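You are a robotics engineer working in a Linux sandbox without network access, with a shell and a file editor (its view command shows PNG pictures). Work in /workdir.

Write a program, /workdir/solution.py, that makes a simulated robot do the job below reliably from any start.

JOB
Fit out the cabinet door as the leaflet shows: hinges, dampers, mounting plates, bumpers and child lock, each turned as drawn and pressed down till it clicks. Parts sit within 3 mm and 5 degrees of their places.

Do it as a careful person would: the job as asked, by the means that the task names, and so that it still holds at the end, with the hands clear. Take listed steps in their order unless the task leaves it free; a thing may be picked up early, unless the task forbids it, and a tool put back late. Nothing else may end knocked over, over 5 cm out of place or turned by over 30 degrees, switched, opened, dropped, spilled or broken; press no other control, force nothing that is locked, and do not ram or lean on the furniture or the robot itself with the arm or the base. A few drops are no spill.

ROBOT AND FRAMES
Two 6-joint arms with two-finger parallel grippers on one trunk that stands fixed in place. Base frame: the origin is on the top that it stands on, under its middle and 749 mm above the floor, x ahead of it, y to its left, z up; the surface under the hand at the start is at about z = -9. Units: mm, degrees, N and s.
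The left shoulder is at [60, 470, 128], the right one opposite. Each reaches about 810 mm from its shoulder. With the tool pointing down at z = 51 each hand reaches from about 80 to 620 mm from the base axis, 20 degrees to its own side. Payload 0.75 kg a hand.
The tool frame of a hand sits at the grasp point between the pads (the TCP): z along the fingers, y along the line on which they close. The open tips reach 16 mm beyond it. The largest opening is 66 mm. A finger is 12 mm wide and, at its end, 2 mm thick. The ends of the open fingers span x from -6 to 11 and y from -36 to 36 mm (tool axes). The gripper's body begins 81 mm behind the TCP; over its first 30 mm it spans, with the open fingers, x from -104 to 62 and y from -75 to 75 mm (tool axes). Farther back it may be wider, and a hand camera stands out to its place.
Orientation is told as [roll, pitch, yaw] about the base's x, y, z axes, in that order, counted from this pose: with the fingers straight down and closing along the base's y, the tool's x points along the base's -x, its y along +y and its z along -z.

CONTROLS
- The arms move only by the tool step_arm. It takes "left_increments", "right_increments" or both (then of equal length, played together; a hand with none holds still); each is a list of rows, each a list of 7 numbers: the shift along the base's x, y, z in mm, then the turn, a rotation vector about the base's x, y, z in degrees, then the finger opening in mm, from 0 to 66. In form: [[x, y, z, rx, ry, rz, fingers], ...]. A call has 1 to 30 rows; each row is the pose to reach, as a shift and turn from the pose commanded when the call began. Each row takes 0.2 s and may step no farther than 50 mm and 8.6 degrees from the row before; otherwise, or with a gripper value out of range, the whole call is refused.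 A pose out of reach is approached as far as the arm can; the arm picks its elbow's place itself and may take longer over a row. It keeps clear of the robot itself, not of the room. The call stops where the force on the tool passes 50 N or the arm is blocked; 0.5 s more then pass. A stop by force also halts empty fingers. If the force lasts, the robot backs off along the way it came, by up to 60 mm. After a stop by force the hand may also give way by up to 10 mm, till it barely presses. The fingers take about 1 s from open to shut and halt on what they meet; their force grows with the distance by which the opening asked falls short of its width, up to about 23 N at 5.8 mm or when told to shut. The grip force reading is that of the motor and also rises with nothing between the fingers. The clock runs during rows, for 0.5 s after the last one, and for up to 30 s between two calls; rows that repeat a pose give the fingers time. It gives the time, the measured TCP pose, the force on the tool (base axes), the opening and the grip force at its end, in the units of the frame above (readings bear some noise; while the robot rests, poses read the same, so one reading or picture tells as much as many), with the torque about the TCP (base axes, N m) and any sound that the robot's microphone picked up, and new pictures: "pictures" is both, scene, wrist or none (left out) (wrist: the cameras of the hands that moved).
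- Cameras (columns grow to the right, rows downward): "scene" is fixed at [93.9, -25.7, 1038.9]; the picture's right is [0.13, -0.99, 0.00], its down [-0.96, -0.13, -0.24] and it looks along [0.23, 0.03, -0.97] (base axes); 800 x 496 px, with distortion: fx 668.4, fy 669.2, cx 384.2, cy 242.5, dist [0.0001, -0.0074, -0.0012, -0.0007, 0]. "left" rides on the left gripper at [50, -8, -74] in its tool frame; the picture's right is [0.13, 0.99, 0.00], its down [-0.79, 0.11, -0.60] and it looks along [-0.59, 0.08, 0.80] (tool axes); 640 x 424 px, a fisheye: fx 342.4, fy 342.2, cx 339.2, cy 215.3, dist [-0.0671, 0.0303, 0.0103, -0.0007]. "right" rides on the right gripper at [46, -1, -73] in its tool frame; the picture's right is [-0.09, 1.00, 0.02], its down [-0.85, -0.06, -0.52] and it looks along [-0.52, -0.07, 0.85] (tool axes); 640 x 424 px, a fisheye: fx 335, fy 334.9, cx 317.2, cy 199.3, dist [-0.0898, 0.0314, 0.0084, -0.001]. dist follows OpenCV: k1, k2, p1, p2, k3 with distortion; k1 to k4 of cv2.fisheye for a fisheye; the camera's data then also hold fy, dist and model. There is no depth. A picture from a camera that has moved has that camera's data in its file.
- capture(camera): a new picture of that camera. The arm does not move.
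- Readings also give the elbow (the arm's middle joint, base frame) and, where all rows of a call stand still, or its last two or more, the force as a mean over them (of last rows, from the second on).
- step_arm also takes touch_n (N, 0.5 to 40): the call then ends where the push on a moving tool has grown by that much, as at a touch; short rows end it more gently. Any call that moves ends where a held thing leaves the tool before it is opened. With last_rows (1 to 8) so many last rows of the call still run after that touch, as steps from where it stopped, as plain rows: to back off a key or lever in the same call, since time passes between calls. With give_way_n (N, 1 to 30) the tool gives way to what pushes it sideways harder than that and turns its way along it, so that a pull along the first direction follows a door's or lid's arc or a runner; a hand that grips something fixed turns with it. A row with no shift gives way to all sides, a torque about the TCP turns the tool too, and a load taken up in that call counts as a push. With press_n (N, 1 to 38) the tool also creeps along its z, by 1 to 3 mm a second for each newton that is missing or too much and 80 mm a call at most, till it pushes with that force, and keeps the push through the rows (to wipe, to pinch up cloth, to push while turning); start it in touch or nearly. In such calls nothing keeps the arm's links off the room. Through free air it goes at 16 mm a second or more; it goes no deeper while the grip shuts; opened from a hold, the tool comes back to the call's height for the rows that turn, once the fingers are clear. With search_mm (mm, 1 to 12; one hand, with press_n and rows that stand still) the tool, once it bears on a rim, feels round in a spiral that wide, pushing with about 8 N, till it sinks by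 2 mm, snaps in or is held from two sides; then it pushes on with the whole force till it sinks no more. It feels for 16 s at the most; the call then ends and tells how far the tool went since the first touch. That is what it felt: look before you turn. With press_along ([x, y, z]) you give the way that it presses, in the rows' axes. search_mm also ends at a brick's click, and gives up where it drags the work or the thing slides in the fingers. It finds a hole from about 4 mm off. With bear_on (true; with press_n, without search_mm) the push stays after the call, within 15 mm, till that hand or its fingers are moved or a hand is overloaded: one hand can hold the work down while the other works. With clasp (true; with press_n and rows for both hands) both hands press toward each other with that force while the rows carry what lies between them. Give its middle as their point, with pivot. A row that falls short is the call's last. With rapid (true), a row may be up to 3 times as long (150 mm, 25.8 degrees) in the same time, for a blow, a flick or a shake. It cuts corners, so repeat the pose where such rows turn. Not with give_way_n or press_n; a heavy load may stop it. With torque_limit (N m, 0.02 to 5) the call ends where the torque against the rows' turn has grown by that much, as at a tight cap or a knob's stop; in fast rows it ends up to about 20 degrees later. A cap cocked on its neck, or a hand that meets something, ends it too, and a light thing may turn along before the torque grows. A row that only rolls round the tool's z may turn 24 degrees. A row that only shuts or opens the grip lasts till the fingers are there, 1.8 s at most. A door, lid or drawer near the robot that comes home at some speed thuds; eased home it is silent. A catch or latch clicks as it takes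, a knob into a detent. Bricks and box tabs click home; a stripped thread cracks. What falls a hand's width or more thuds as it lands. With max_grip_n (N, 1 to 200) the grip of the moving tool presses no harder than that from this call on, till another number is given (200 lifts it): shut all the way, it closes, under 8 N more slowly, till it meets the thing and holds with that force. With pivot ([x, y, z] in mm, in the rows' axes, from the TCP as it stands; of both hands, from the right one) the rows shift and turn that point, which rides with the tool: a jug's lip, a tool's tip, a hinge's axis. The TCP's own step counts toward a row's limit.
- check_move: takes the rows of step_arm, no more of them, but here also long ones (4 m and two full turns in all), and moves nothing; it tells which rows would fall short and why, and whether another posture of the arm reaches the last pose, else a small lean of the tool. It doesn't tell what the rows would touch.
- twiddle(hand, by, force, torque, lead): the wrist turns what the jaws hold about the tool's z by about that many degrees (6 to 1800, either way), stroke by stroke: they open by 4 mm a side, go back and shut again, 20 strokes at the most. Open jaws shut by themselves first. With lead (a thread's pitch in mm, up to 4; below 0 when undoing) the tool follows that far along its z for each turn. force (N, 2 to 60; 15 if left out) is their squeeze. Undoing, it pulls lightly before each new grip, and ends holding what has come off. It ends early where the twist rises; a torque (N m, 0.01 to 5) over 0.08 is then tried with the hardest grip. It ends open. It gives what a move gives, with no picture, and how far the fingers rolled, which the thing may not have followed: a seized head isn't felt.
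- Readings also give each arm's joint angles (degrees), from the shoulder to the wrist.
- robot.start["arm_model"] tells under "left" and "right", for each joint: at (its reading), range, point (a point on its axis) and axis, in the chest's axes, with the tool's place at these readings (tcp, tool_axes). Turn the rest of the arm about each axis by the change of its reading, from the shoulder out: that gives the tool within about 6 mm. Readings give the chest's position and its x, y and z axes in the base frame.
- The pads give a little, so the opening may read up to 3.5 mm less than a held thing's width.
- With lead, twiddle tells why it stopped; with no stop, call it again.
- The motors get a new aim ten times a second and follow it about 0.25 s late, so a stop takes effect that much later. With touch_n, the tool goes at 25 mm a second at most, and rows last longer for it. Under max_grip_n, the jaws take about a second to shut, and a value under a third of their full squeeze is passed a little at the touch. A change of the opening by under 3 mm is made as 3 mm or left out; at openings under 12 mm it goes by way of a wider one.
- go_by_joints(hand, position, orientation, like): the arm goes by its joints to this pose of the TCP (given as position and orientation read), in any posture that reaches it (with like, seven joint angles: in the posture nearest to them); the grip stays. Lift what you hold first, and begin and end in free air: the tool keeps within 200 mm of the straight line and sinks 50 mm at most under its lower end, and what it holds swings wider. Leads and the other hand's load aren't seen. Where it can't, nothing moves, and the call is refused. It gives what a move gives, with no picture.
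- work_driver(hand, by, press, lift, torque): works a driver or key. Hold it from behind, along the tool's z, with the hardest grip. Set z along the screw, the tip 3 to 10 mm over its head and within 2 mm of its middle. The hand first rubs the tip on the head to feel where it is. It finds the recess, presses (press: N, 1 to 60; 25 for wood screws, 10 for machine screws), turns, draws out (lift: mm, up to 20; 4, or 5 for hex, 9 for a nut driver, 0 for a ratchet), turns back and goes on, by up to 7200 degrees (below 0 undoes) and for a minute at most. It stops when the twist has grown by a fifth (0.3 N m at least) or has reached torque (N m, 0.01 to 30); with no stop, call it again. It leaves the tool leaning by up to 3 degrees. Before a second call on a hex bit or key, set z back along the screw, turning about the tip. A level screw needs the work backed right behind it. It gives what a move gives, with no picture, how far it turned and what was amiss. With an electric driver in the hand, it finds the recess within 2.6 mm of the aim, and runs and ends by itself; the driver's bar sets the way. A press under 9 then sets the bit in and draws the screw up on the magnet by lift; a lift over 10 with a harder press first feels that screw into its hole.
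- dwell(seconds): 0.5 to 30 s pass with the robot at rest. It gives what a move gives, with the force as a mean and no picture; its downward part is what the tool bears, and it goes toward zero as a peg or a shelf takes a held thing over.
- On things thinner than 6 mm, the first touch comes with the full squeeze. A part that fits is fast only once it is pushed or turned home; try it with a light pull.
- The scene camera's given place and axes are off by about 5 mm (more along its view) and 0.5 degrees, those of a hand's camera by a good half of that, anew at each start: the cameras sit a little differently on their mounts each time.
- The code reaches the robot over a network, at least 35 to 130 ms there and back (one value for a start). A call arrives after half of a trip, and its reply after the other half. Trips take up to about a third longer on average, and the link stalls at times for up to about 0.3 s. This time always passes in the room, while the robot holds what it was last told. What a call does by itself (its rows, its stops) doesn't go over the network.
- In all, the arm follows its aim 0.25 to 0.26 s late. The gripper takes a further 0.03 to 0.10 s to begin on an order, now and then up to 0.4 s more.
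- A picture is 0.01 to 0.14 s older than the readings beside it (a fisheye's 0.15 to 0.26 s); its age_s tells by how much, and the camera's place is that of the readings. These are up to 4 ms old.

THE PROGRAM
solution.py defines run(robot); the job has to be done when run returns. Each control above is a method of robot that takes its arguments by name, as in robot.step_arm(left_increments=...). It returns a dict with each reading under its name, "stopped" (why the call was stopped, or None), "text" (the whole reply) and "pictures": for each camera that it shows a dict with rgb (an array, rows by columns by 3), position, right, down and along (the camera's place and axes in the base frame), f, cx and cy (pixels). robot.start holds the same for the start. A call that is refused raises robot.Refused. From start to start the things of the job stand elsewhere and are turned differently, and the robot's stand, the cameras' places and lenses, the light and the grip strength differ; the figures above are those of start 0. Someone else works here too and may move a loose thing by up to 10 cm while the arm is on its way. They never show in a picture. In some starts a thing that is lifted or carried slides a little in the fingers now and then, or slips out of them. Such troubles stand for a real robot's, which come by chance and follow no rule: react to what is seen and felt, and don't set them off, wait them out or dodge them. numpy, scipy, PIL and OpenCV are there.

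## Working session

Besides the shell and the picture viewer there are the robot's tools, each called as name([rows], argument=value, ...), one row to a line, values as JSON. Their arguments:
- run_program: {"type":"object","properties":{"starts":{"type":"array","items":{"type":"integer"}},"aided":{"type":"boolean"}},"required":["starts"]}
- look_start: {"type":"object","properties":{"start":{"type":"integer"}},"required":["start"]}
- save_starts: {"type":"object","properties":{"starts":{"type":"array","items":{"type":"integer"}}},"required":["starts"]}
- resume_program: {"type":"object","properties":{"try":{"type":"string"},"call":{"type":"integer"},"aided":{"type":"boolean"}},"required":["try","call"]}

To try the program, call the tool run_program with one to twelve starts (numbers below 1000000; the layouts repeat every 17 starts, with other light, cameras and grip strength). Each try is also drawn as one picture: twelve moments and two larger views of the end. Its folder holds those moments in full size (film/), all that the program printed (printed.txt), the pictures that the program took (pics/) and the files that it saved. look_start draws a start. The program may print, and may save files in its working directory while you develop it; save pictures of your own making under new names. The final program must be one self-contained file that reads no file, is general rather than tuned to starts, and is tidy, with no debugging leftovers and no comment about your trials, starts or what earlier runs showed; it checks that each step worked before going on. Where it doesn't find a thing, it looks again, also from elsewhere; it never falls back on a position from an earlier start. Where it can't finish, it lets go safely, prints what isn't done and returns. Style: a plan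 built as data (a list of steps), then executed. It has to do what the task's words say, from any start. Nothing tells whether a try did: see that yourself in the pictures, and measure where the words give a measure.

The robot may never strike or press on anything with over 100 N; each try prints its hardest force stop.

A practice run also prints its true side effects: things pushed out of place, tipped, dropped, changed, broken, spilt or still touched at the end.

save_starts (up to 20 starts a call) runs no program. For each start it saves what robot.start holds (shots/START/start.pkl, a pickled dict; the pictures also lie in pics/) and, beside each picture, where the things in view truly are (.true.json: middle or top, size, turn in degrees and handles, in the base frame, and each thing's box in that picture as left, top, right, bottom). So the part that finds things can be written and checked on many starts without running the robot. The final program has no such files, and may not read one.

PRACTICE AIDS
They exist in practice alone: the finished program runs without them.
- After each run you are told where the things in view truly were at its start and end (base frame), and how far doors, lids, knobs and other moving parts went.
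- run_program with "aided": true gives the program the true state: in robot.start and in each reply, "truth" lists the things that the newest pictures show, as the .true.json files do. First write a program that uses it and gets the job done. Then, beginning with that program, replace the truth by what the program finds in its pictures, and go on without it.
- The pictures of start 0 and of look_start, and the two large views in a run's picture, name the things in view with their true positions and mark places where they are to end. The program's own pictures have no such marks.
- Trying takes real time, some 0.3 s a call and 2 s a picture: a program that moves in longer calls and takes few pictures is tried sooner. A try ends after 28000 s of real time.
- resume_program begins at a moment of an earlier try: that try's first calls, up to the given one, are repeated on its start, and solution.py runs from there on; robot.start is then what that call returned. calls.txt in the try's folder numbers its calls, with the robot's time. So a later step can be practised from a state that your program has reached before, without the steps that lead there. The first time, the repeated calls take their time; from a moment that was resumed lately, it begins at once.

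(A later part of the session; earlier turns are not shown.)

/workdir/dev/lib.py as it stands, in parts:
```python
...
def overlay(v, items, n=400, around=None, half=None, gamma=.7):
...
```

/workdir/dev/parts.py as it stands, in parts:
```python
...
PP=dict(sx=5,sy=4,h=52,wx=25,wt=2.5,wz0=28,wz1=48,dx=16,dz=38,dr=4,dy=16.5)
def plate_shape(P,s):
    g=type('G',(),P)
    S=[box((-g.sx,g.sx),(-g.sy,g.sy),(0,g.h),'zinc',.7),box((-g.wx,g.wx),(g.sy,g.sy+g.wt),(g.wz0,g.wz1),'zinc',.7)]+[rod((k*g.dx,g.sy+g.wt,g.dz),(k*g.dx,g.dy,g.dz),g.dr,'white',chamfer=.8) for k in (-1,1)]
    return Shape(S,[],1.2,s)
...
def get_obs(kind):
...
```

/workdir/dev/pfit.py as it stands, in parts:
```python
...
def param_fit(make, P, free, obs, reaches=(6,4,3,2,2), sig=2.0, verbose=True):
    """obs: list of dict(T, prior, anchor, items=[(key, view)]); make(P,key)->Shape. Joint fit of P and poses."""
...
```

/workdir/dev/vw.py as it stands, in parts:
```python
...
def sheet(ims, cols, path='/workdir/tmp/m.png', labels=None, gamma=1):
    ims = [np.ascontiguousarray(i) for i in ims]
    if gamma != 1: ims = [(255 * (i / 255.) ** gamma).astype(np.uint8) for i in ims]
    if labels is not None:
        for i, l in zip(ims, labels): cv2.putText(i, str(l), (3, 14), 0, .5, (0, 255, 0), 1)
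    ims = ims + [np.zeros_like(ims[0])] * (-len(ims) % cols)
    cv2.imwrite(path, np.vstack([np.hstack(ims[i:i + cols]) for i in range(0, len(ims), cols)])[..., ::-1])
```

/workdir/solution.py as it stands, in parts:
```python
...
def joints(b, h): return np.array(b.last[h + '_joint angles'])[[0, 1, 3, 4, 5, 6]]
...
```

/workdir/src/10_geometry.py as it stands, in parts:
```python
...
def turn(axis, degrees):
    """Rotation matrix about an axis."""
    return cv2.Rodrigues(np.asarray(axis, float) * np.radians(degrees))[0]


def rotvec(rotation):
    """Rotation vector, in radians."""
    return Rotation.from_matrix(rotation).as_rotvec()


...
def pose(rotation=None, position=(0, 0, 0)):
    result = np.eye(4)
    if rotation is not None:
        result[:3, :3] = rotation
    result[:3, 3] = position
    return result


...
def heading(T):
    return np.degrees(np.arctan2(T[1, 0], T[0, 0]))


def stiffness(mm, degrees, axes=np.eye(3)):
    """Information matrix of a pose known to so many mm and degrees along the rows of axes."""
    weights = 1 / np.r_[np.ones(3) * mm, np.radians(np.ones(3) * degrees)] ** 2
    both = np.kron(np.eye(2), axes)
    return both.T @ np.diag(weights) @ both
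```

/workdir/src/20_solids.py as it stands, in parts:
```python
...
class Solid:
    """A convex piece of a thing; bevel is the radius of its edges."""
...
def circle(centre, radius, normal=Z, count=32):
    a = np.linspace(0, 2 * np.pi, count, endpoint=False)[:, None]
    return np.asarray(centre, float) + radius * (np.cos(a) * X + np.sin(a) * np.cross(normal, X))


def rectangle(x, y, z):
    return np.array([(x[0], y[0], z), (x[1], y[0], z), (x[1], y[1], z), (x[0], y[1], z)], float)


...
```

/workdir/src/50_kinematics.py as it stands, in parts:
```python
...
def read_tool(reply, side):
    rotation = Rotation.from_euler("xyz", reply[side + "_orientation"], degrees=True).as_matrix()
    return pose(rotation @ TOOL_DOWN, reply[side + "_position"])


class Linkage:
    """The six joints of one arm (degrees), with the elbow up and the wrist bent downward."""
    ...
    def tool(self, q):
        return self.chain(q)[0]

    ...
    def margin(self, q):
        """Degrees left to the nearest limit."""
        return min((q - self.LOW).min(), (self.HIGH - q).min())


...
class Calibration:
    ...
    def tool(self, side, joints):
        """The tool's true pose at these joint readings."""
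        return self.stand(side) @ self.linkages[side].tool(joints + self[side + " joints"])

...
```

View /workdir/tmp/m2.png

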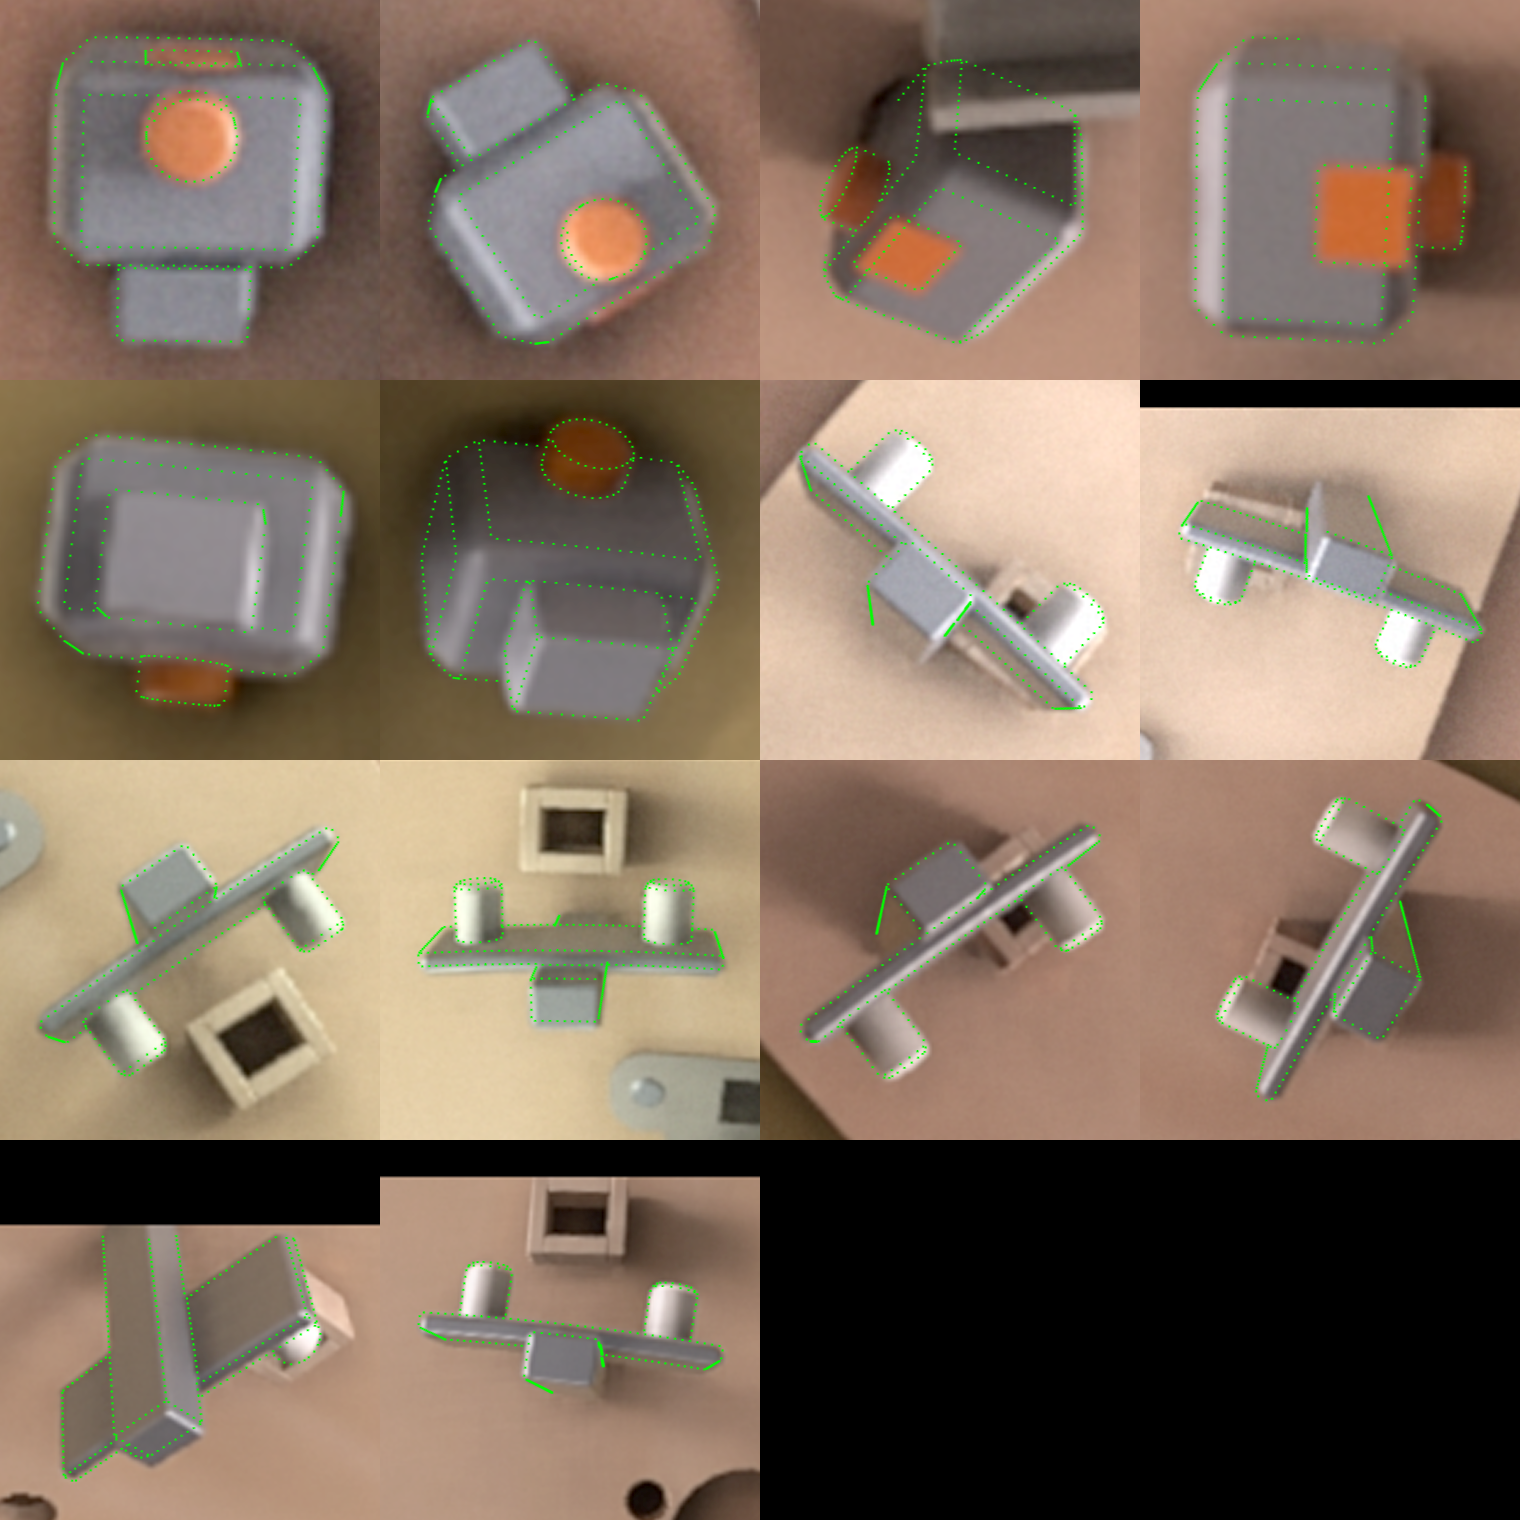

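View /workdir/tmp/m.png

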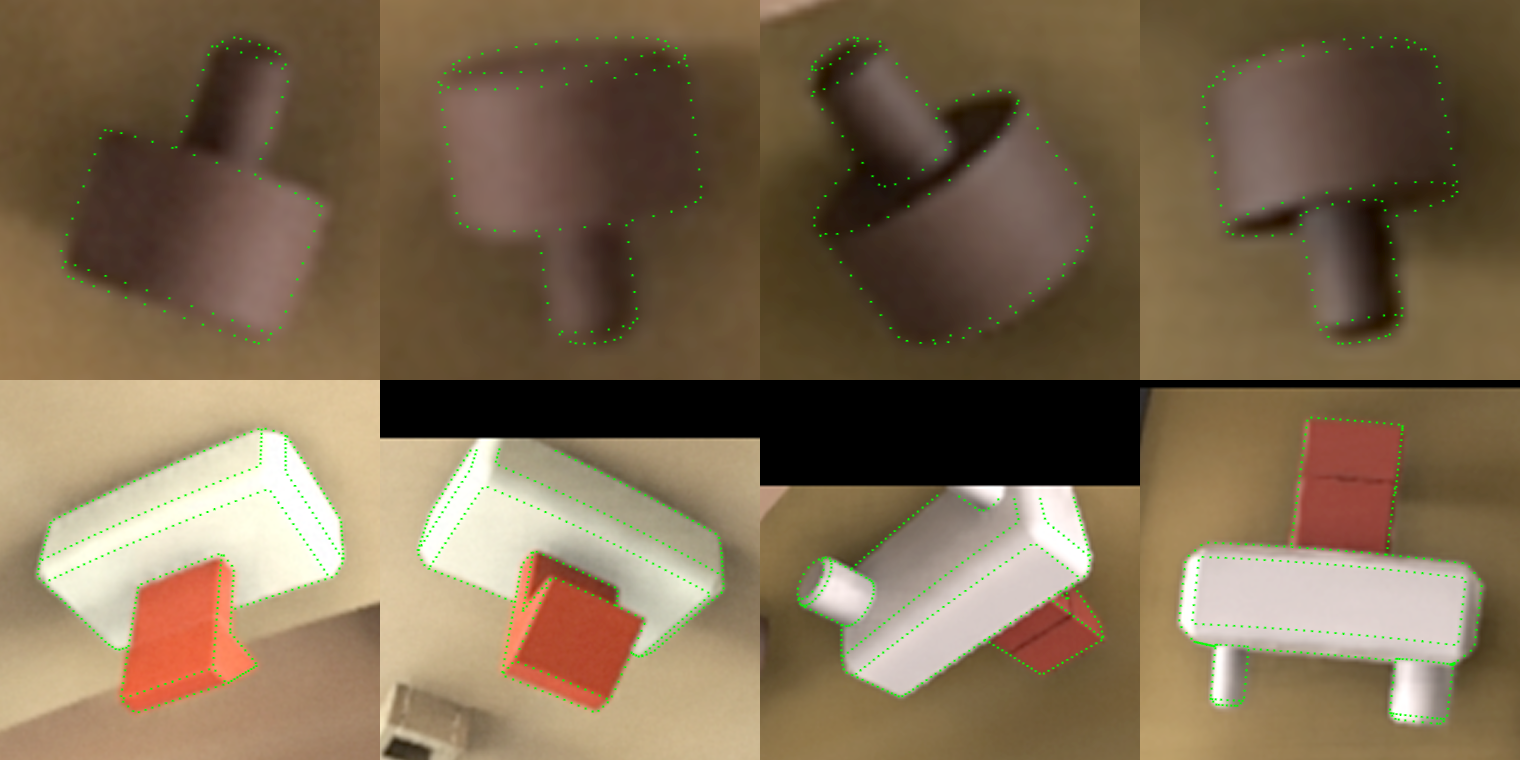

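```bash
cd /workdir/dev; cat > p2.py <<'EOF'
from parts import *
obs=get_obs('plate')
for o in obs:
    o['T']=o['anchor']=pose(turn(Z,heading(o['T'])),[*o['T'][:2,3],o['tz']+22.05*o['s']]); o['prior']=stiffness([3,3,.01],[.01,.01,5])
for z0 in (22.3,24.3):
    P=param_fit(plate_shape,dict(PP,sx=5.3,sy=3.8,h=52,wz0=z0,wz1=z0+19.7,dz=z0+10),list(PP),obs,(4,3,3,2,2))
o=obs[0]; sheet([overlay(o['items'][j][1],[(plate_shape(P,o['s']),o['T'])],380) for j in (1,8,11,14)],4)
EOF
python3 p2.py
```

```text
score 0.467 sx=5.33(0.02) sy=3.72(0.01) h=51.99(0.06) wx=24.74(0.04) wt=2.53(0.02) wz0=22.35(0.08) wz1=41.66(0.05) dx=16.01(0.02) dz=32.22(0.04) dr=4.04(0.02) dy=16.53(0.03)
score 0.463 sx=5.33(0.02) sy=3.67(0.01) h=51.94(0.06) wx=24.71(0.04) wt=2.65(0.02) wz0=22.33(0.08) wz1=42.66(0.05) dx=16.01(0.02) dz=32.22(0.04) dr=4.04(0.02) dy=16.68(0.03)
```

View /workdir/tmp/m.png

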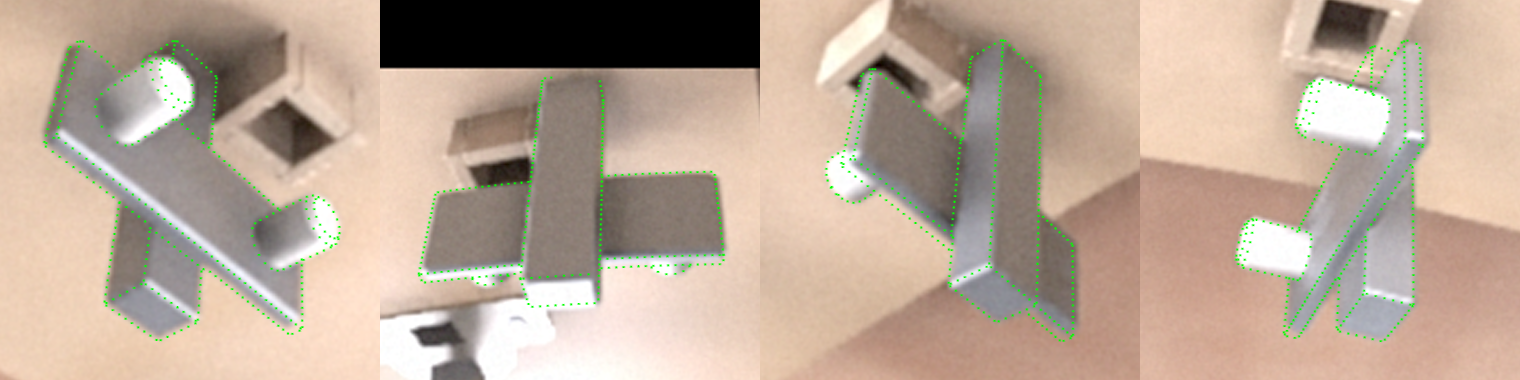

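```bash
cd /workdir && cat > src/30_models.py <<'EOF'
# ---------------------------------------------------------------- the things, in mm at nominal size

DOOR_TOP, BOARD_TOP = 21.0, 24.0
CUP_BORES = [(-90.0, 92.5), (90.0, 92.5)]
BUMPER_BORES = [(-132.0, -98.0), (132.0, -98.0)]
LOCK_BORE = (0.0, -85.0)


def bores(holes, height):
    return [(circle((x, y, height), r, count=32 if r > 6 else 16), Z, "hole") for x, y, r in holes]


def hinge_holes(x, y):
    return [(x, y, 17.3), (x - 22.5, y - 9.5, 3.7), (x + 22.5, y - 9.5, 3.7)]


def lock_holes(x, y):
    return [(x - 16, y, 4.8), (x + 16, y, 2.7)]


def door_model():
    """Origin on the table under its middle; the hinges sit along +y."""
    solids = [box((-150, 150), (-115, 115), (2, 16), "white")]
    for side in (-1, 1):
        solids += [box((-150, 150), (side * 58, side * 115), (16, DOOR_TOP), "white"),
                   box((side * 93.1, side * 150), (-58, 58), (16, DOOR_TOP), "white")]
    holes = lock_holes(*LOCK_BORE) + [(x, y, 2.4) for x, y in BUMPER_BORES]
    holes += [hole for centre in CUP_BORES for hole in hinge_holes(*centre)]
    return solids, bores(holes, DOOR_TOP) + [(rectangle((-35, 35), (-14, 10), 16), Z, "blue")]


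def board_model():
    solids = [box((-90, 90), (-110, 110), (2, BOARD_TOP), "wood"),
              box((33, 51), (-12.3, 2.5), (BOARD_TOP, 36), "wood")]
    holes = [(-50, -5, 8.8), (-50, -75, 3.2)]
    return solids, bores(holes, BOARD_TOP) + [(rectangle((36, 48), (-9.3, -0.5), 36), Z, "hole")]


def hinge_model():
    """Origin under the flange, on the cup's axis; the arm's channel faces +y."""
    wing = [circle((x, y, z), 7, count=16) for x in (-24, 24) for y in (-11.9, -6.9) for z in (0, 2)]
    solids = [rod((0, 0, 0), (0, 0, -11), 17.2, "steel", chamfer=1.2),
              rod((0, 0, 0), (0, 0, 2), 18.3, "steel"),
              Solid(np.vstack(wing), "steel"),
              box((-6.8, 6.8), (3.2, 13.2), (2, 10.8), "grey"),
              box((-8.9, 8.9), (3.0, 16.6), (10.8, 64.6), "steel", 0.8),
              box((-8.9, 8.9), (16.6, 22.3), (17, 21.7), "steel", 0.5)]
    marks = [(rectangle((-6.4, 6.4), (-14.3, -3.5), 2), Z, "hole")]
    marks += [(circle((0, 3, z), 3.2, -Y, 16), -Y, "hole") for z in (34.7, 53.1)]
    for side in (-1, 1):
        solids += [rod((side * 22.5, -9.5, 0), (side * 22.5, -9.5, -10.2), 3.7, "steel", chamfer=0.8),
                   box((side * 6.1, side * 8.9), (16.6, 22.3), (21.7, 66), "steel", 0.5)]
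        marks.append((circle((side * 22.5, -9.5, 2.5), 3.7, Z, 16), Z, "steel"))
    return solids, marks


def damper_model():
    """Origin under the middle of the body; the plunger points along +y."""
    solids = [box((-11.9, 11.9), (-8.95, 8.95), (0, 19.2), "grey", chamfer=2.5),
              box((-6, 6), (-2.9, 6.9), (-7.4, 0), "grey", 0.6),
              rod((0, 8.95, 13.4), (0, 12.5, 13.4), 3.9, "orange", 0.5)]
    return solids, [(rectangle((-4.1, 4.1), (0.85, 8.15), 19.3), Z, "orange")]


def plate_model():
    """Origin under the stem; the dowels point along +y."""
    solids = [box((-5.35, 5.35), (-3.7, 3.7), (0, 52), "steel", 0.7),
              box((-24.8, 24.8), (3.7, 6.3), (22.2, 42.2), "steel", 0.7)]
    solids += [rod((x, 6.3, 32.2), (x, 16.6, 32.2), 4, "white", chamfer=0.8) for x in (-16, 16)]
    return solids, []


def bumper_model():
    """Origin under the head."""
    return [rod((0, 0, 0), (0, 0, 9), 6.9, "brown", chamfer=0.8),
            rod((0, 0, 0), (0, 0, -8), 2.45, "brown", chamfer=0.9)], []


def lock_model():
    """Origin under the middle of the body; the hook points along -y."""
    hook = [(x, y, z) for x in (-7.8, 7.8) for y, z in ((1.9, 30), (-10.7, 30), (-2.1, 40), (1.9, 40))]
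    return [box((-23, 23), (-13, 13), (0, 16), "white", chamfer=2.6),
            rod((-16, 0, 0), (-16, 0, -10), 4.7, "white", chamfer=0.9),
            rod((16, 0, 0), (16, 0, -10), 2.7, "white", chamfer=0.9),
            box((-7.8, 7.8), (-2.1, 1.9), (16, 30), "red"), Solid(hook, "red")], []


FINGER_SECTIONS = [(15.85, -1.57, 8.42, -0.05, 1.7), (-42, -22.4, 19.8, 5.76, 27.5),
                   (-51, -26, 28, 6.6, 31.5), (-66, -28, 30, 8, 34)]


def finger_pair(gap, sections):
    """A stretch of both fingers in the tool frame; a section is z, two x and two distances from the opening."""
    return [Solid([(x, 0.2 + side * (gap / 2 + y), z) for z, x0, x1, y0, y1 in sections
                   for x in (x0, x1) for y in (y0, y1)], "black") for side in (-1, 1)]


def fingers(gap):
    return finger_pair(gap, FINGER_SECTIONS[:2])


def finger_roots(gap):
    return finger_pair(gap, FINGER_SECTIONS[1:])


EOF
cat src/*.py > solution.py; cat >> solution.py <<'EOF'
def run(robot):
    import pickle
    np.set_printoptions(precision=2,suppress=True,linewidth=150)
    log=[]; rng=np.random.default_rng(0)
    door=[t for t in robot.start['truth'] if 'bored' in t['name']][0]
    for h in SIDES:
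        r=robot.go_by_joints(hand=h,position=[330,-380*SIDES[h],230],orientation=[0,0,0])
    print(r['text'])
    for h in SIDES:
        L=Linkage(h); cmd=[pose(TOOL_DOWN,[330,-380*SIDES[h],230])]
        def go(qs,tag,gap=66.,**kw):
            ps=[L.tool(q) for q in qs]
            rows=[[*map(float,T[:3,3]-cmd[0][:3,3]),*map(float,np.degrees(rotvec(T[:3,:3]@cmd[0][:3,:3].T))),gap] for T in ps]
            r=robot.step_arm(**{h+'_increments':rows},**kw); cmd[0]=ps[-1]
            if r['stopped']: print(r['stopped'])
            log.append((h,tag,qs[-1],L.joints(read_tool(r,h)),r[h+'_wrist_force']+r[h+'_ft_torque'],r[h+'_joint angles'])); return r
        def travel(q,**kw):
            q0=L.joints(cmd[0]); return go([q0+(q-q0)*(1-np.cos(np.pi*i/25))/2 for i in range(1,26)],'travel',**kw)
        for k in range(14):
            while True:
                T=pose(turn(Z,rng.uniform(-80,80))@turn(Y,rng.uniform(-35,35))@TOOL_DOWN,[rng.uniform(200,430),-SIDES[h]*rng.uniform(30,420),rng.uniform(135,160)])
                q=L.joints(T)
                if L.margin(q)>8: break
            travel(q)
            for j in range(3):
                d=rng.choice([-1,1],6)*np.array([1.,1.3,1,1,1,1]) if j!=1 else -d
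                q0=L.joints(cmd[0]); go([q0+(q+d-q0)*i/6 for i in range(1,7)],'slow')
            for j in range(1,5): go([q+d*(1+.08*j)],'tiny')
        for c in (np.array(door['centre'])+[0,-SIDES[h]*50,0],):
            for z in (150,50): travel(L.joints(pose(TOOL_DOWN,c+[0,0,z])),gap=0.)
            r=go([L.joints(pose(TOOL_DOWN,c+[0,0,48]))],'push',0.); f0=r[h+'_wrist_force'][2]
            for z in range(45,-50,-3):
                r=go([L.joints(pose(TOOL_DOWN,c+[0,0,z]))],'push',0.)
                if z%9==0: log.append((h,'pic',robot.capture(camera=h)['pictures'][h],L.joints(read_tool(r,h)),r[h+'_wrist_force']))
                if h=='right': print(z+c[2],r[h+'_position'],r[h+'_wrist_force'])
                if abs(r[h+'_wrist_force'][2]-f0)>28: break
            travel(L.joints(pose(TOOL_DOWN,c+[0,0,150])))
        travel(L.joints(pose(TOOL_DOWN,[330,-380*SIDES[h],230])))
    pickle.dump(log,open('log.pkl','wb'))
EOF
```

```text
(no output)
```

run_program(starts=[9,11], aided=true)

```text
start 9: the program ran to its end; ended at 473 s after 285 calls; force stops 0; side effects: none; picture: runs/008_start9/film.png
truly, at the start (base frame, mm): bored cabinet door middle [334.0, 38.0, 2.0], turned -83.0 degrees; cup hinge middle [387.0, 347.0, 43.0], turned -75.0 degrees; cup hinge middle [420.0, -217.0, 43.0], turned -76.0 degrees; hinge damper middle [218.0, 421.0, 2.0], turned 66.0 degrees; hinge damper middle [463.0, -140.0, 2.0], turned -7.0 degrees; mounting plate middle [312.0, 387.0, 41.0], turned 100.0 degrees; mounting plate middle [358.0, -289.0, 41.0], turned 91.0 degrees; door bumper middle [225.0, 234.0, -2.0], turned -110.0 degrees; door bumper middle [232.0, -242.0, -2.0], turned 115.0 degrees; child lock middle [237.0, -325.0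, 4.0], turned 89.0 degrees; second hinge board middle [355.0, -233.0, 9.0], turned -76.0 degrees; door leaflet middle [629.0, -6.0, 123.0], turned -85.0 degrees; first hinge board middle [322.0, 330.0, 9.0], turned -75.0 degrees
truly, at the end (base frame, mm): bored cabinet door middle [334.0, 38.0, 2.0], turned -83.0 degrees; cup hinge middle [387.0, 347.0, 43.0], turned -75.0 degrees; cup hinge middle [420.0, -217.0, 43.0], turned -76.0 degrees; hinge damper middle [218.0, 421.0, 2.0], turned 66.0 degrees; hinge damper middle [463.0, -140.0, 2.0], turned -7.0 degrees; mounting plate middle [312.0, 387.0, 41.0], turned 100.0 degrees; mounting plate middle [358.0, -289.0, 41.0], turned 91.0 degrees; door bumper middle [225.0, 234.0, -2.0], turned -110.0 degrees; door bumper middle [232.0, -242.0, -2.0], turned 115.0 degrees; child lock middle [237.0, -325.0, 4.0], turned 89.0 degrees; first hinge board middle [322.0, 330.0, 9.0], turned -75.0 degrees; second hinge board middle [355.0, -233.0, 9.0], turned -76.0 degrees
t: 3.3
left_position: [330.3, 378.3, 224.4]
left_orientation: [0.4, 1.1, -0.2]
left_wrist_force: [5.4, -3.5, 1.7]
left_ft_torque: [-0.02, 0.09, 0.07]
left_finger_gap: 66.1
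left_grasp_force: 0.0
left_joint angles: [18.7, -13.2, 0.0, 104.9, 0.0, 89.4, 18.5]
left_elbow: [50.0, 473.1, 433.9]
right_position: [331.2, -378.2, 224.8]
right_orientation: [-0.4, 1.3, 0.0]
right_wrist_force: [5.7, 3.0, 3.0]
right_ft_torque: [0.01, 0.09, -0.1]
right_finger_gap: 66.1
right_grasp_force: 0.1
right_joint angles: [18.7, -12.9, 0.0, 104.7, 0.0, 89.6, 18.6]
right_elbow: [52.1, -473.1, 433.9]
chest position: [-0.0, -0.0, 128.0]
chest axes: [[1.0, 0.0, 0.0], [0.0, 1.0, 0.0], [0.0, 0.0, 1.0]]
47.0 [334.8, -14.6, 41.5] [1.6, 0.2, 4.1]
44.0 [334.8, -14.7, 38.1] [-0.1, -0.2, 3.1]
41.0 [334.9, -14.8, 35.6] [0.2, 0.6, 2.0]
38.0 [334.8, -15.0, 32.2] [1.2, 0.5, 2.5]
35.0 [334.9, -14.8, 29.5] [1.3, 0.8, 1.7]
32.0 [334.8, -15.2, 26.1] [1.4, 0.5, 2.7]
29.0 [334.7, -15.2, 23.7] [1.3, 0.7, 2.1]
26.0 [334.9, -14.9, 21.1] [0.7, 0.7, 4.0]
23.0 [335.2, -14.5, 21.1] [0.5, 0.0, 6.3]
20.0 [335.3, -14.2, 21.1] [1.5, 2.1, 12.9]
17.0 [335.7, -13.6, 21.0] [1.1, 2.5, 14.4]
14.0 [336.1, -13.0, 21.2] [0.4, 0.2, 16.5]
11.0 [336.3, -12.7, 21.1] [0.5, -0.3, 18.1]
8.0 [336.8, -11.8, 21.0] [-1.4, -0.6, 21.0]
5.0 [337.0, -11.6, 21.0] [-0.3, -1.1, 23.6]
2.0 [337.5, -10.6, 21.0] [-1.8, -2.6, 24.7]
-1.0 [337.9, -10.2, 20.9] [-0.2, -3.4, 26.3]
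-4.0 [338.6, -9.3, 20.8] [-1.7, -4.2, 29.0]
-7.0 [338.8, -8.5, 20.8] [-1.8, -2.6, 30.9]
-10.0 [339.4, -7.5, 20.8] [-0.8, -2.9, 34.9]

start 11: the program ran to its end; ended at 476 s after 277 calls; force stops 0; side effects: none; picture: runs/008_start11/film.png
truly, at the start (base frame, mm): bored cabinet door middle [292.0, 25.0, 2.0], turned -92.0 degrees; cup hinge middle [379.0, 305.0, 44.0], turned -97.0 degrees; cup hinge middle [349.0, -267.0, 44.0], turned -107.0 degrees; hinge damper middle [309.0, 445.0, 2.0], turned 18.0 degrees; hinge damper middle [161.0, -212.0, 2.0], turned -109.0 degrees; mounting plate middle [326.0, 337.0, 42.0], turned 93.0 degrees; mounting plate middle [279.0, -258.0, 42.0], turned 85.0 degrees; door bumper middle [229.0, 272.0, 16.0], turned 110.0 degrees; door bumper middle [229.0, -338.0, -2.0], turned -55.0 degrees; child lock middle [198.0, -264.0, 31.0], turned -107.0 degrees; first hinge board middle [311.0, 313.0, 10.0], turned -97.0 degrees; second hinge board middle [283.0, -247.0, 10.0], turned -107.0 degrees
truly, at the end (base frame, mm): bored cabinet door middle [292.0, 24.0, 2.0], turned -92.0 degrees; cup hinge middle [379.0, 305.0, 44.0], turned -97.0 degrees; cup hinge middle [349.0, -267.0, 44.0], turned -107.0 degrees; hinge damper middle [309.0, 445.0, 2.0], turned 18.0 degrees; hinge damper middle [161.0, -212.0, 2.0], turned -109.0 degrees; mounting plate middle [326.0, 337.0, 42.0], turned 93.0 degrees; mounting plate middle [279.0, -258.0, 42.0], turned 85.0 degrees; door bumper middle [229.0, 272.0, 16.0], turned 110.0 degrees; door bumper middle [229.0, -338.0, -2.0], turned -55.0 degrees; child lock middle [198.0, -264.0, 31.0], turned -107.0 degrees; first hinge board middle [311.0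, 313.0, 10.0], turned -97.0 degrees; second hinge board middle [283.0, -247.0, 10.0], turned -107.0 degrees
t: 2.7
left_position: [332.1, 380.9, 224.4]
left_orientation: [0.2, 1.1, -0.2]
left_wrist_force: [7.0, -2.2, 2.2]
left_ft_torque: [-0.06, -0.09, -0.1]
left_finger_gap: 66.0
left_grasp_force: 0.2
left_joint angles: [18.0, -13.0, 0.0, 104.9, 0.2, 89.3, 17.8]
left_elbow: [50.9, 473.1, 433.9]
right_position: [332.0, -382.1, 225.1]
right_orientation: [-0.4, 1.3, 0.1]
right_wrist_force: [6.7, 1.4, 3.0]
right_ft_torque: [-0.03, 0.07, 0.05]
right_finger_gap: 66.0
right_grasp_force: 0.0
right_joint angles: [17.9, -12.9, 0.0, 104.6, 0.0, 89.7, 17.8]
right_elbow: [51.0, -473.1, 434.0]
chest position: [0.0, 0.1, 128.0]
chest axes: [[1.0, 0.0, 0.0], [0.0, 1.0, 0.0], [0.0, 0.0, 1.0]]
47.0 [294.1, -28.5, 42.5] [1.4, 1.0, 2.8]
44.0 [294.0, -28.4, 39.1] [1.2, 0.6, 3.0]
41.0 [293.9, -28.6, 36.6] [0.6, 0.5, 2.8]
38.0 [293.8, -28.5, 33.5] [2.4, 2.2, 2.9]
35.0 [293.8, -28.8, 30.6] [1.6, 2.0, 3.1]
32.0 [293.8, -28.9, 28.0] [2.0, 0.9, 3.3]
29.0 [293.9, -28.9, 24.5] [1.7, 1.8, 1.6]
26.0 [293.9, -29.0, 21.5] [0.5, 1.4, 3.6]
23.0 [293.9, -29.0, 21.4] [-2.2, -2.3, 7.6]
20.0 [293.9, -29.0, 21.4] [-1.3, -1.9, 11.7]
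17.0 [293.9, -29.1, 21.4] [-0.4, -2.0, 17.2]
14.0 [293.9, -29.1, 21.4] [-2.3, -3.3, 19.7]
11.0 [293.8, -29.1, 21.4] [-2.1, -4.7, 21.6]
8.0 [293.8, -29.2, 21.4] [-4.8, -10.1, 24.5]
5.0 [293.8, -29.2, 21.4] [-4.4, -9.7, 28.7]
2.0 [293.8, -29.2, 21.4] [-4.6, -10.0, 32.3]
```

```bash
cd /workdir && ls && wc -l src/*.py dev/*.py
```

```text
dev
pics
runs
shots
solution.py
src
start0
tmp
   80 src/10_geometry.py
  127 src/20_solids.py
  105 src/30_models.py
  139 src/40_vision.py
  156 src/50_kinematics.py
  106 dev/base0.py
   31 dev/c1.py
   15 dev/f1.py
   10 dev/f2.py
   22 dev/f3.py
   17 dev/f4.py
   31 dev/k1.py
   33 dev/k2.py
   30 dev/lib.py
    7 dev/p2.py
   56 dev/parts.py
   71 dev/pfit.py
   21 dev/vw.py
 1057 total
```

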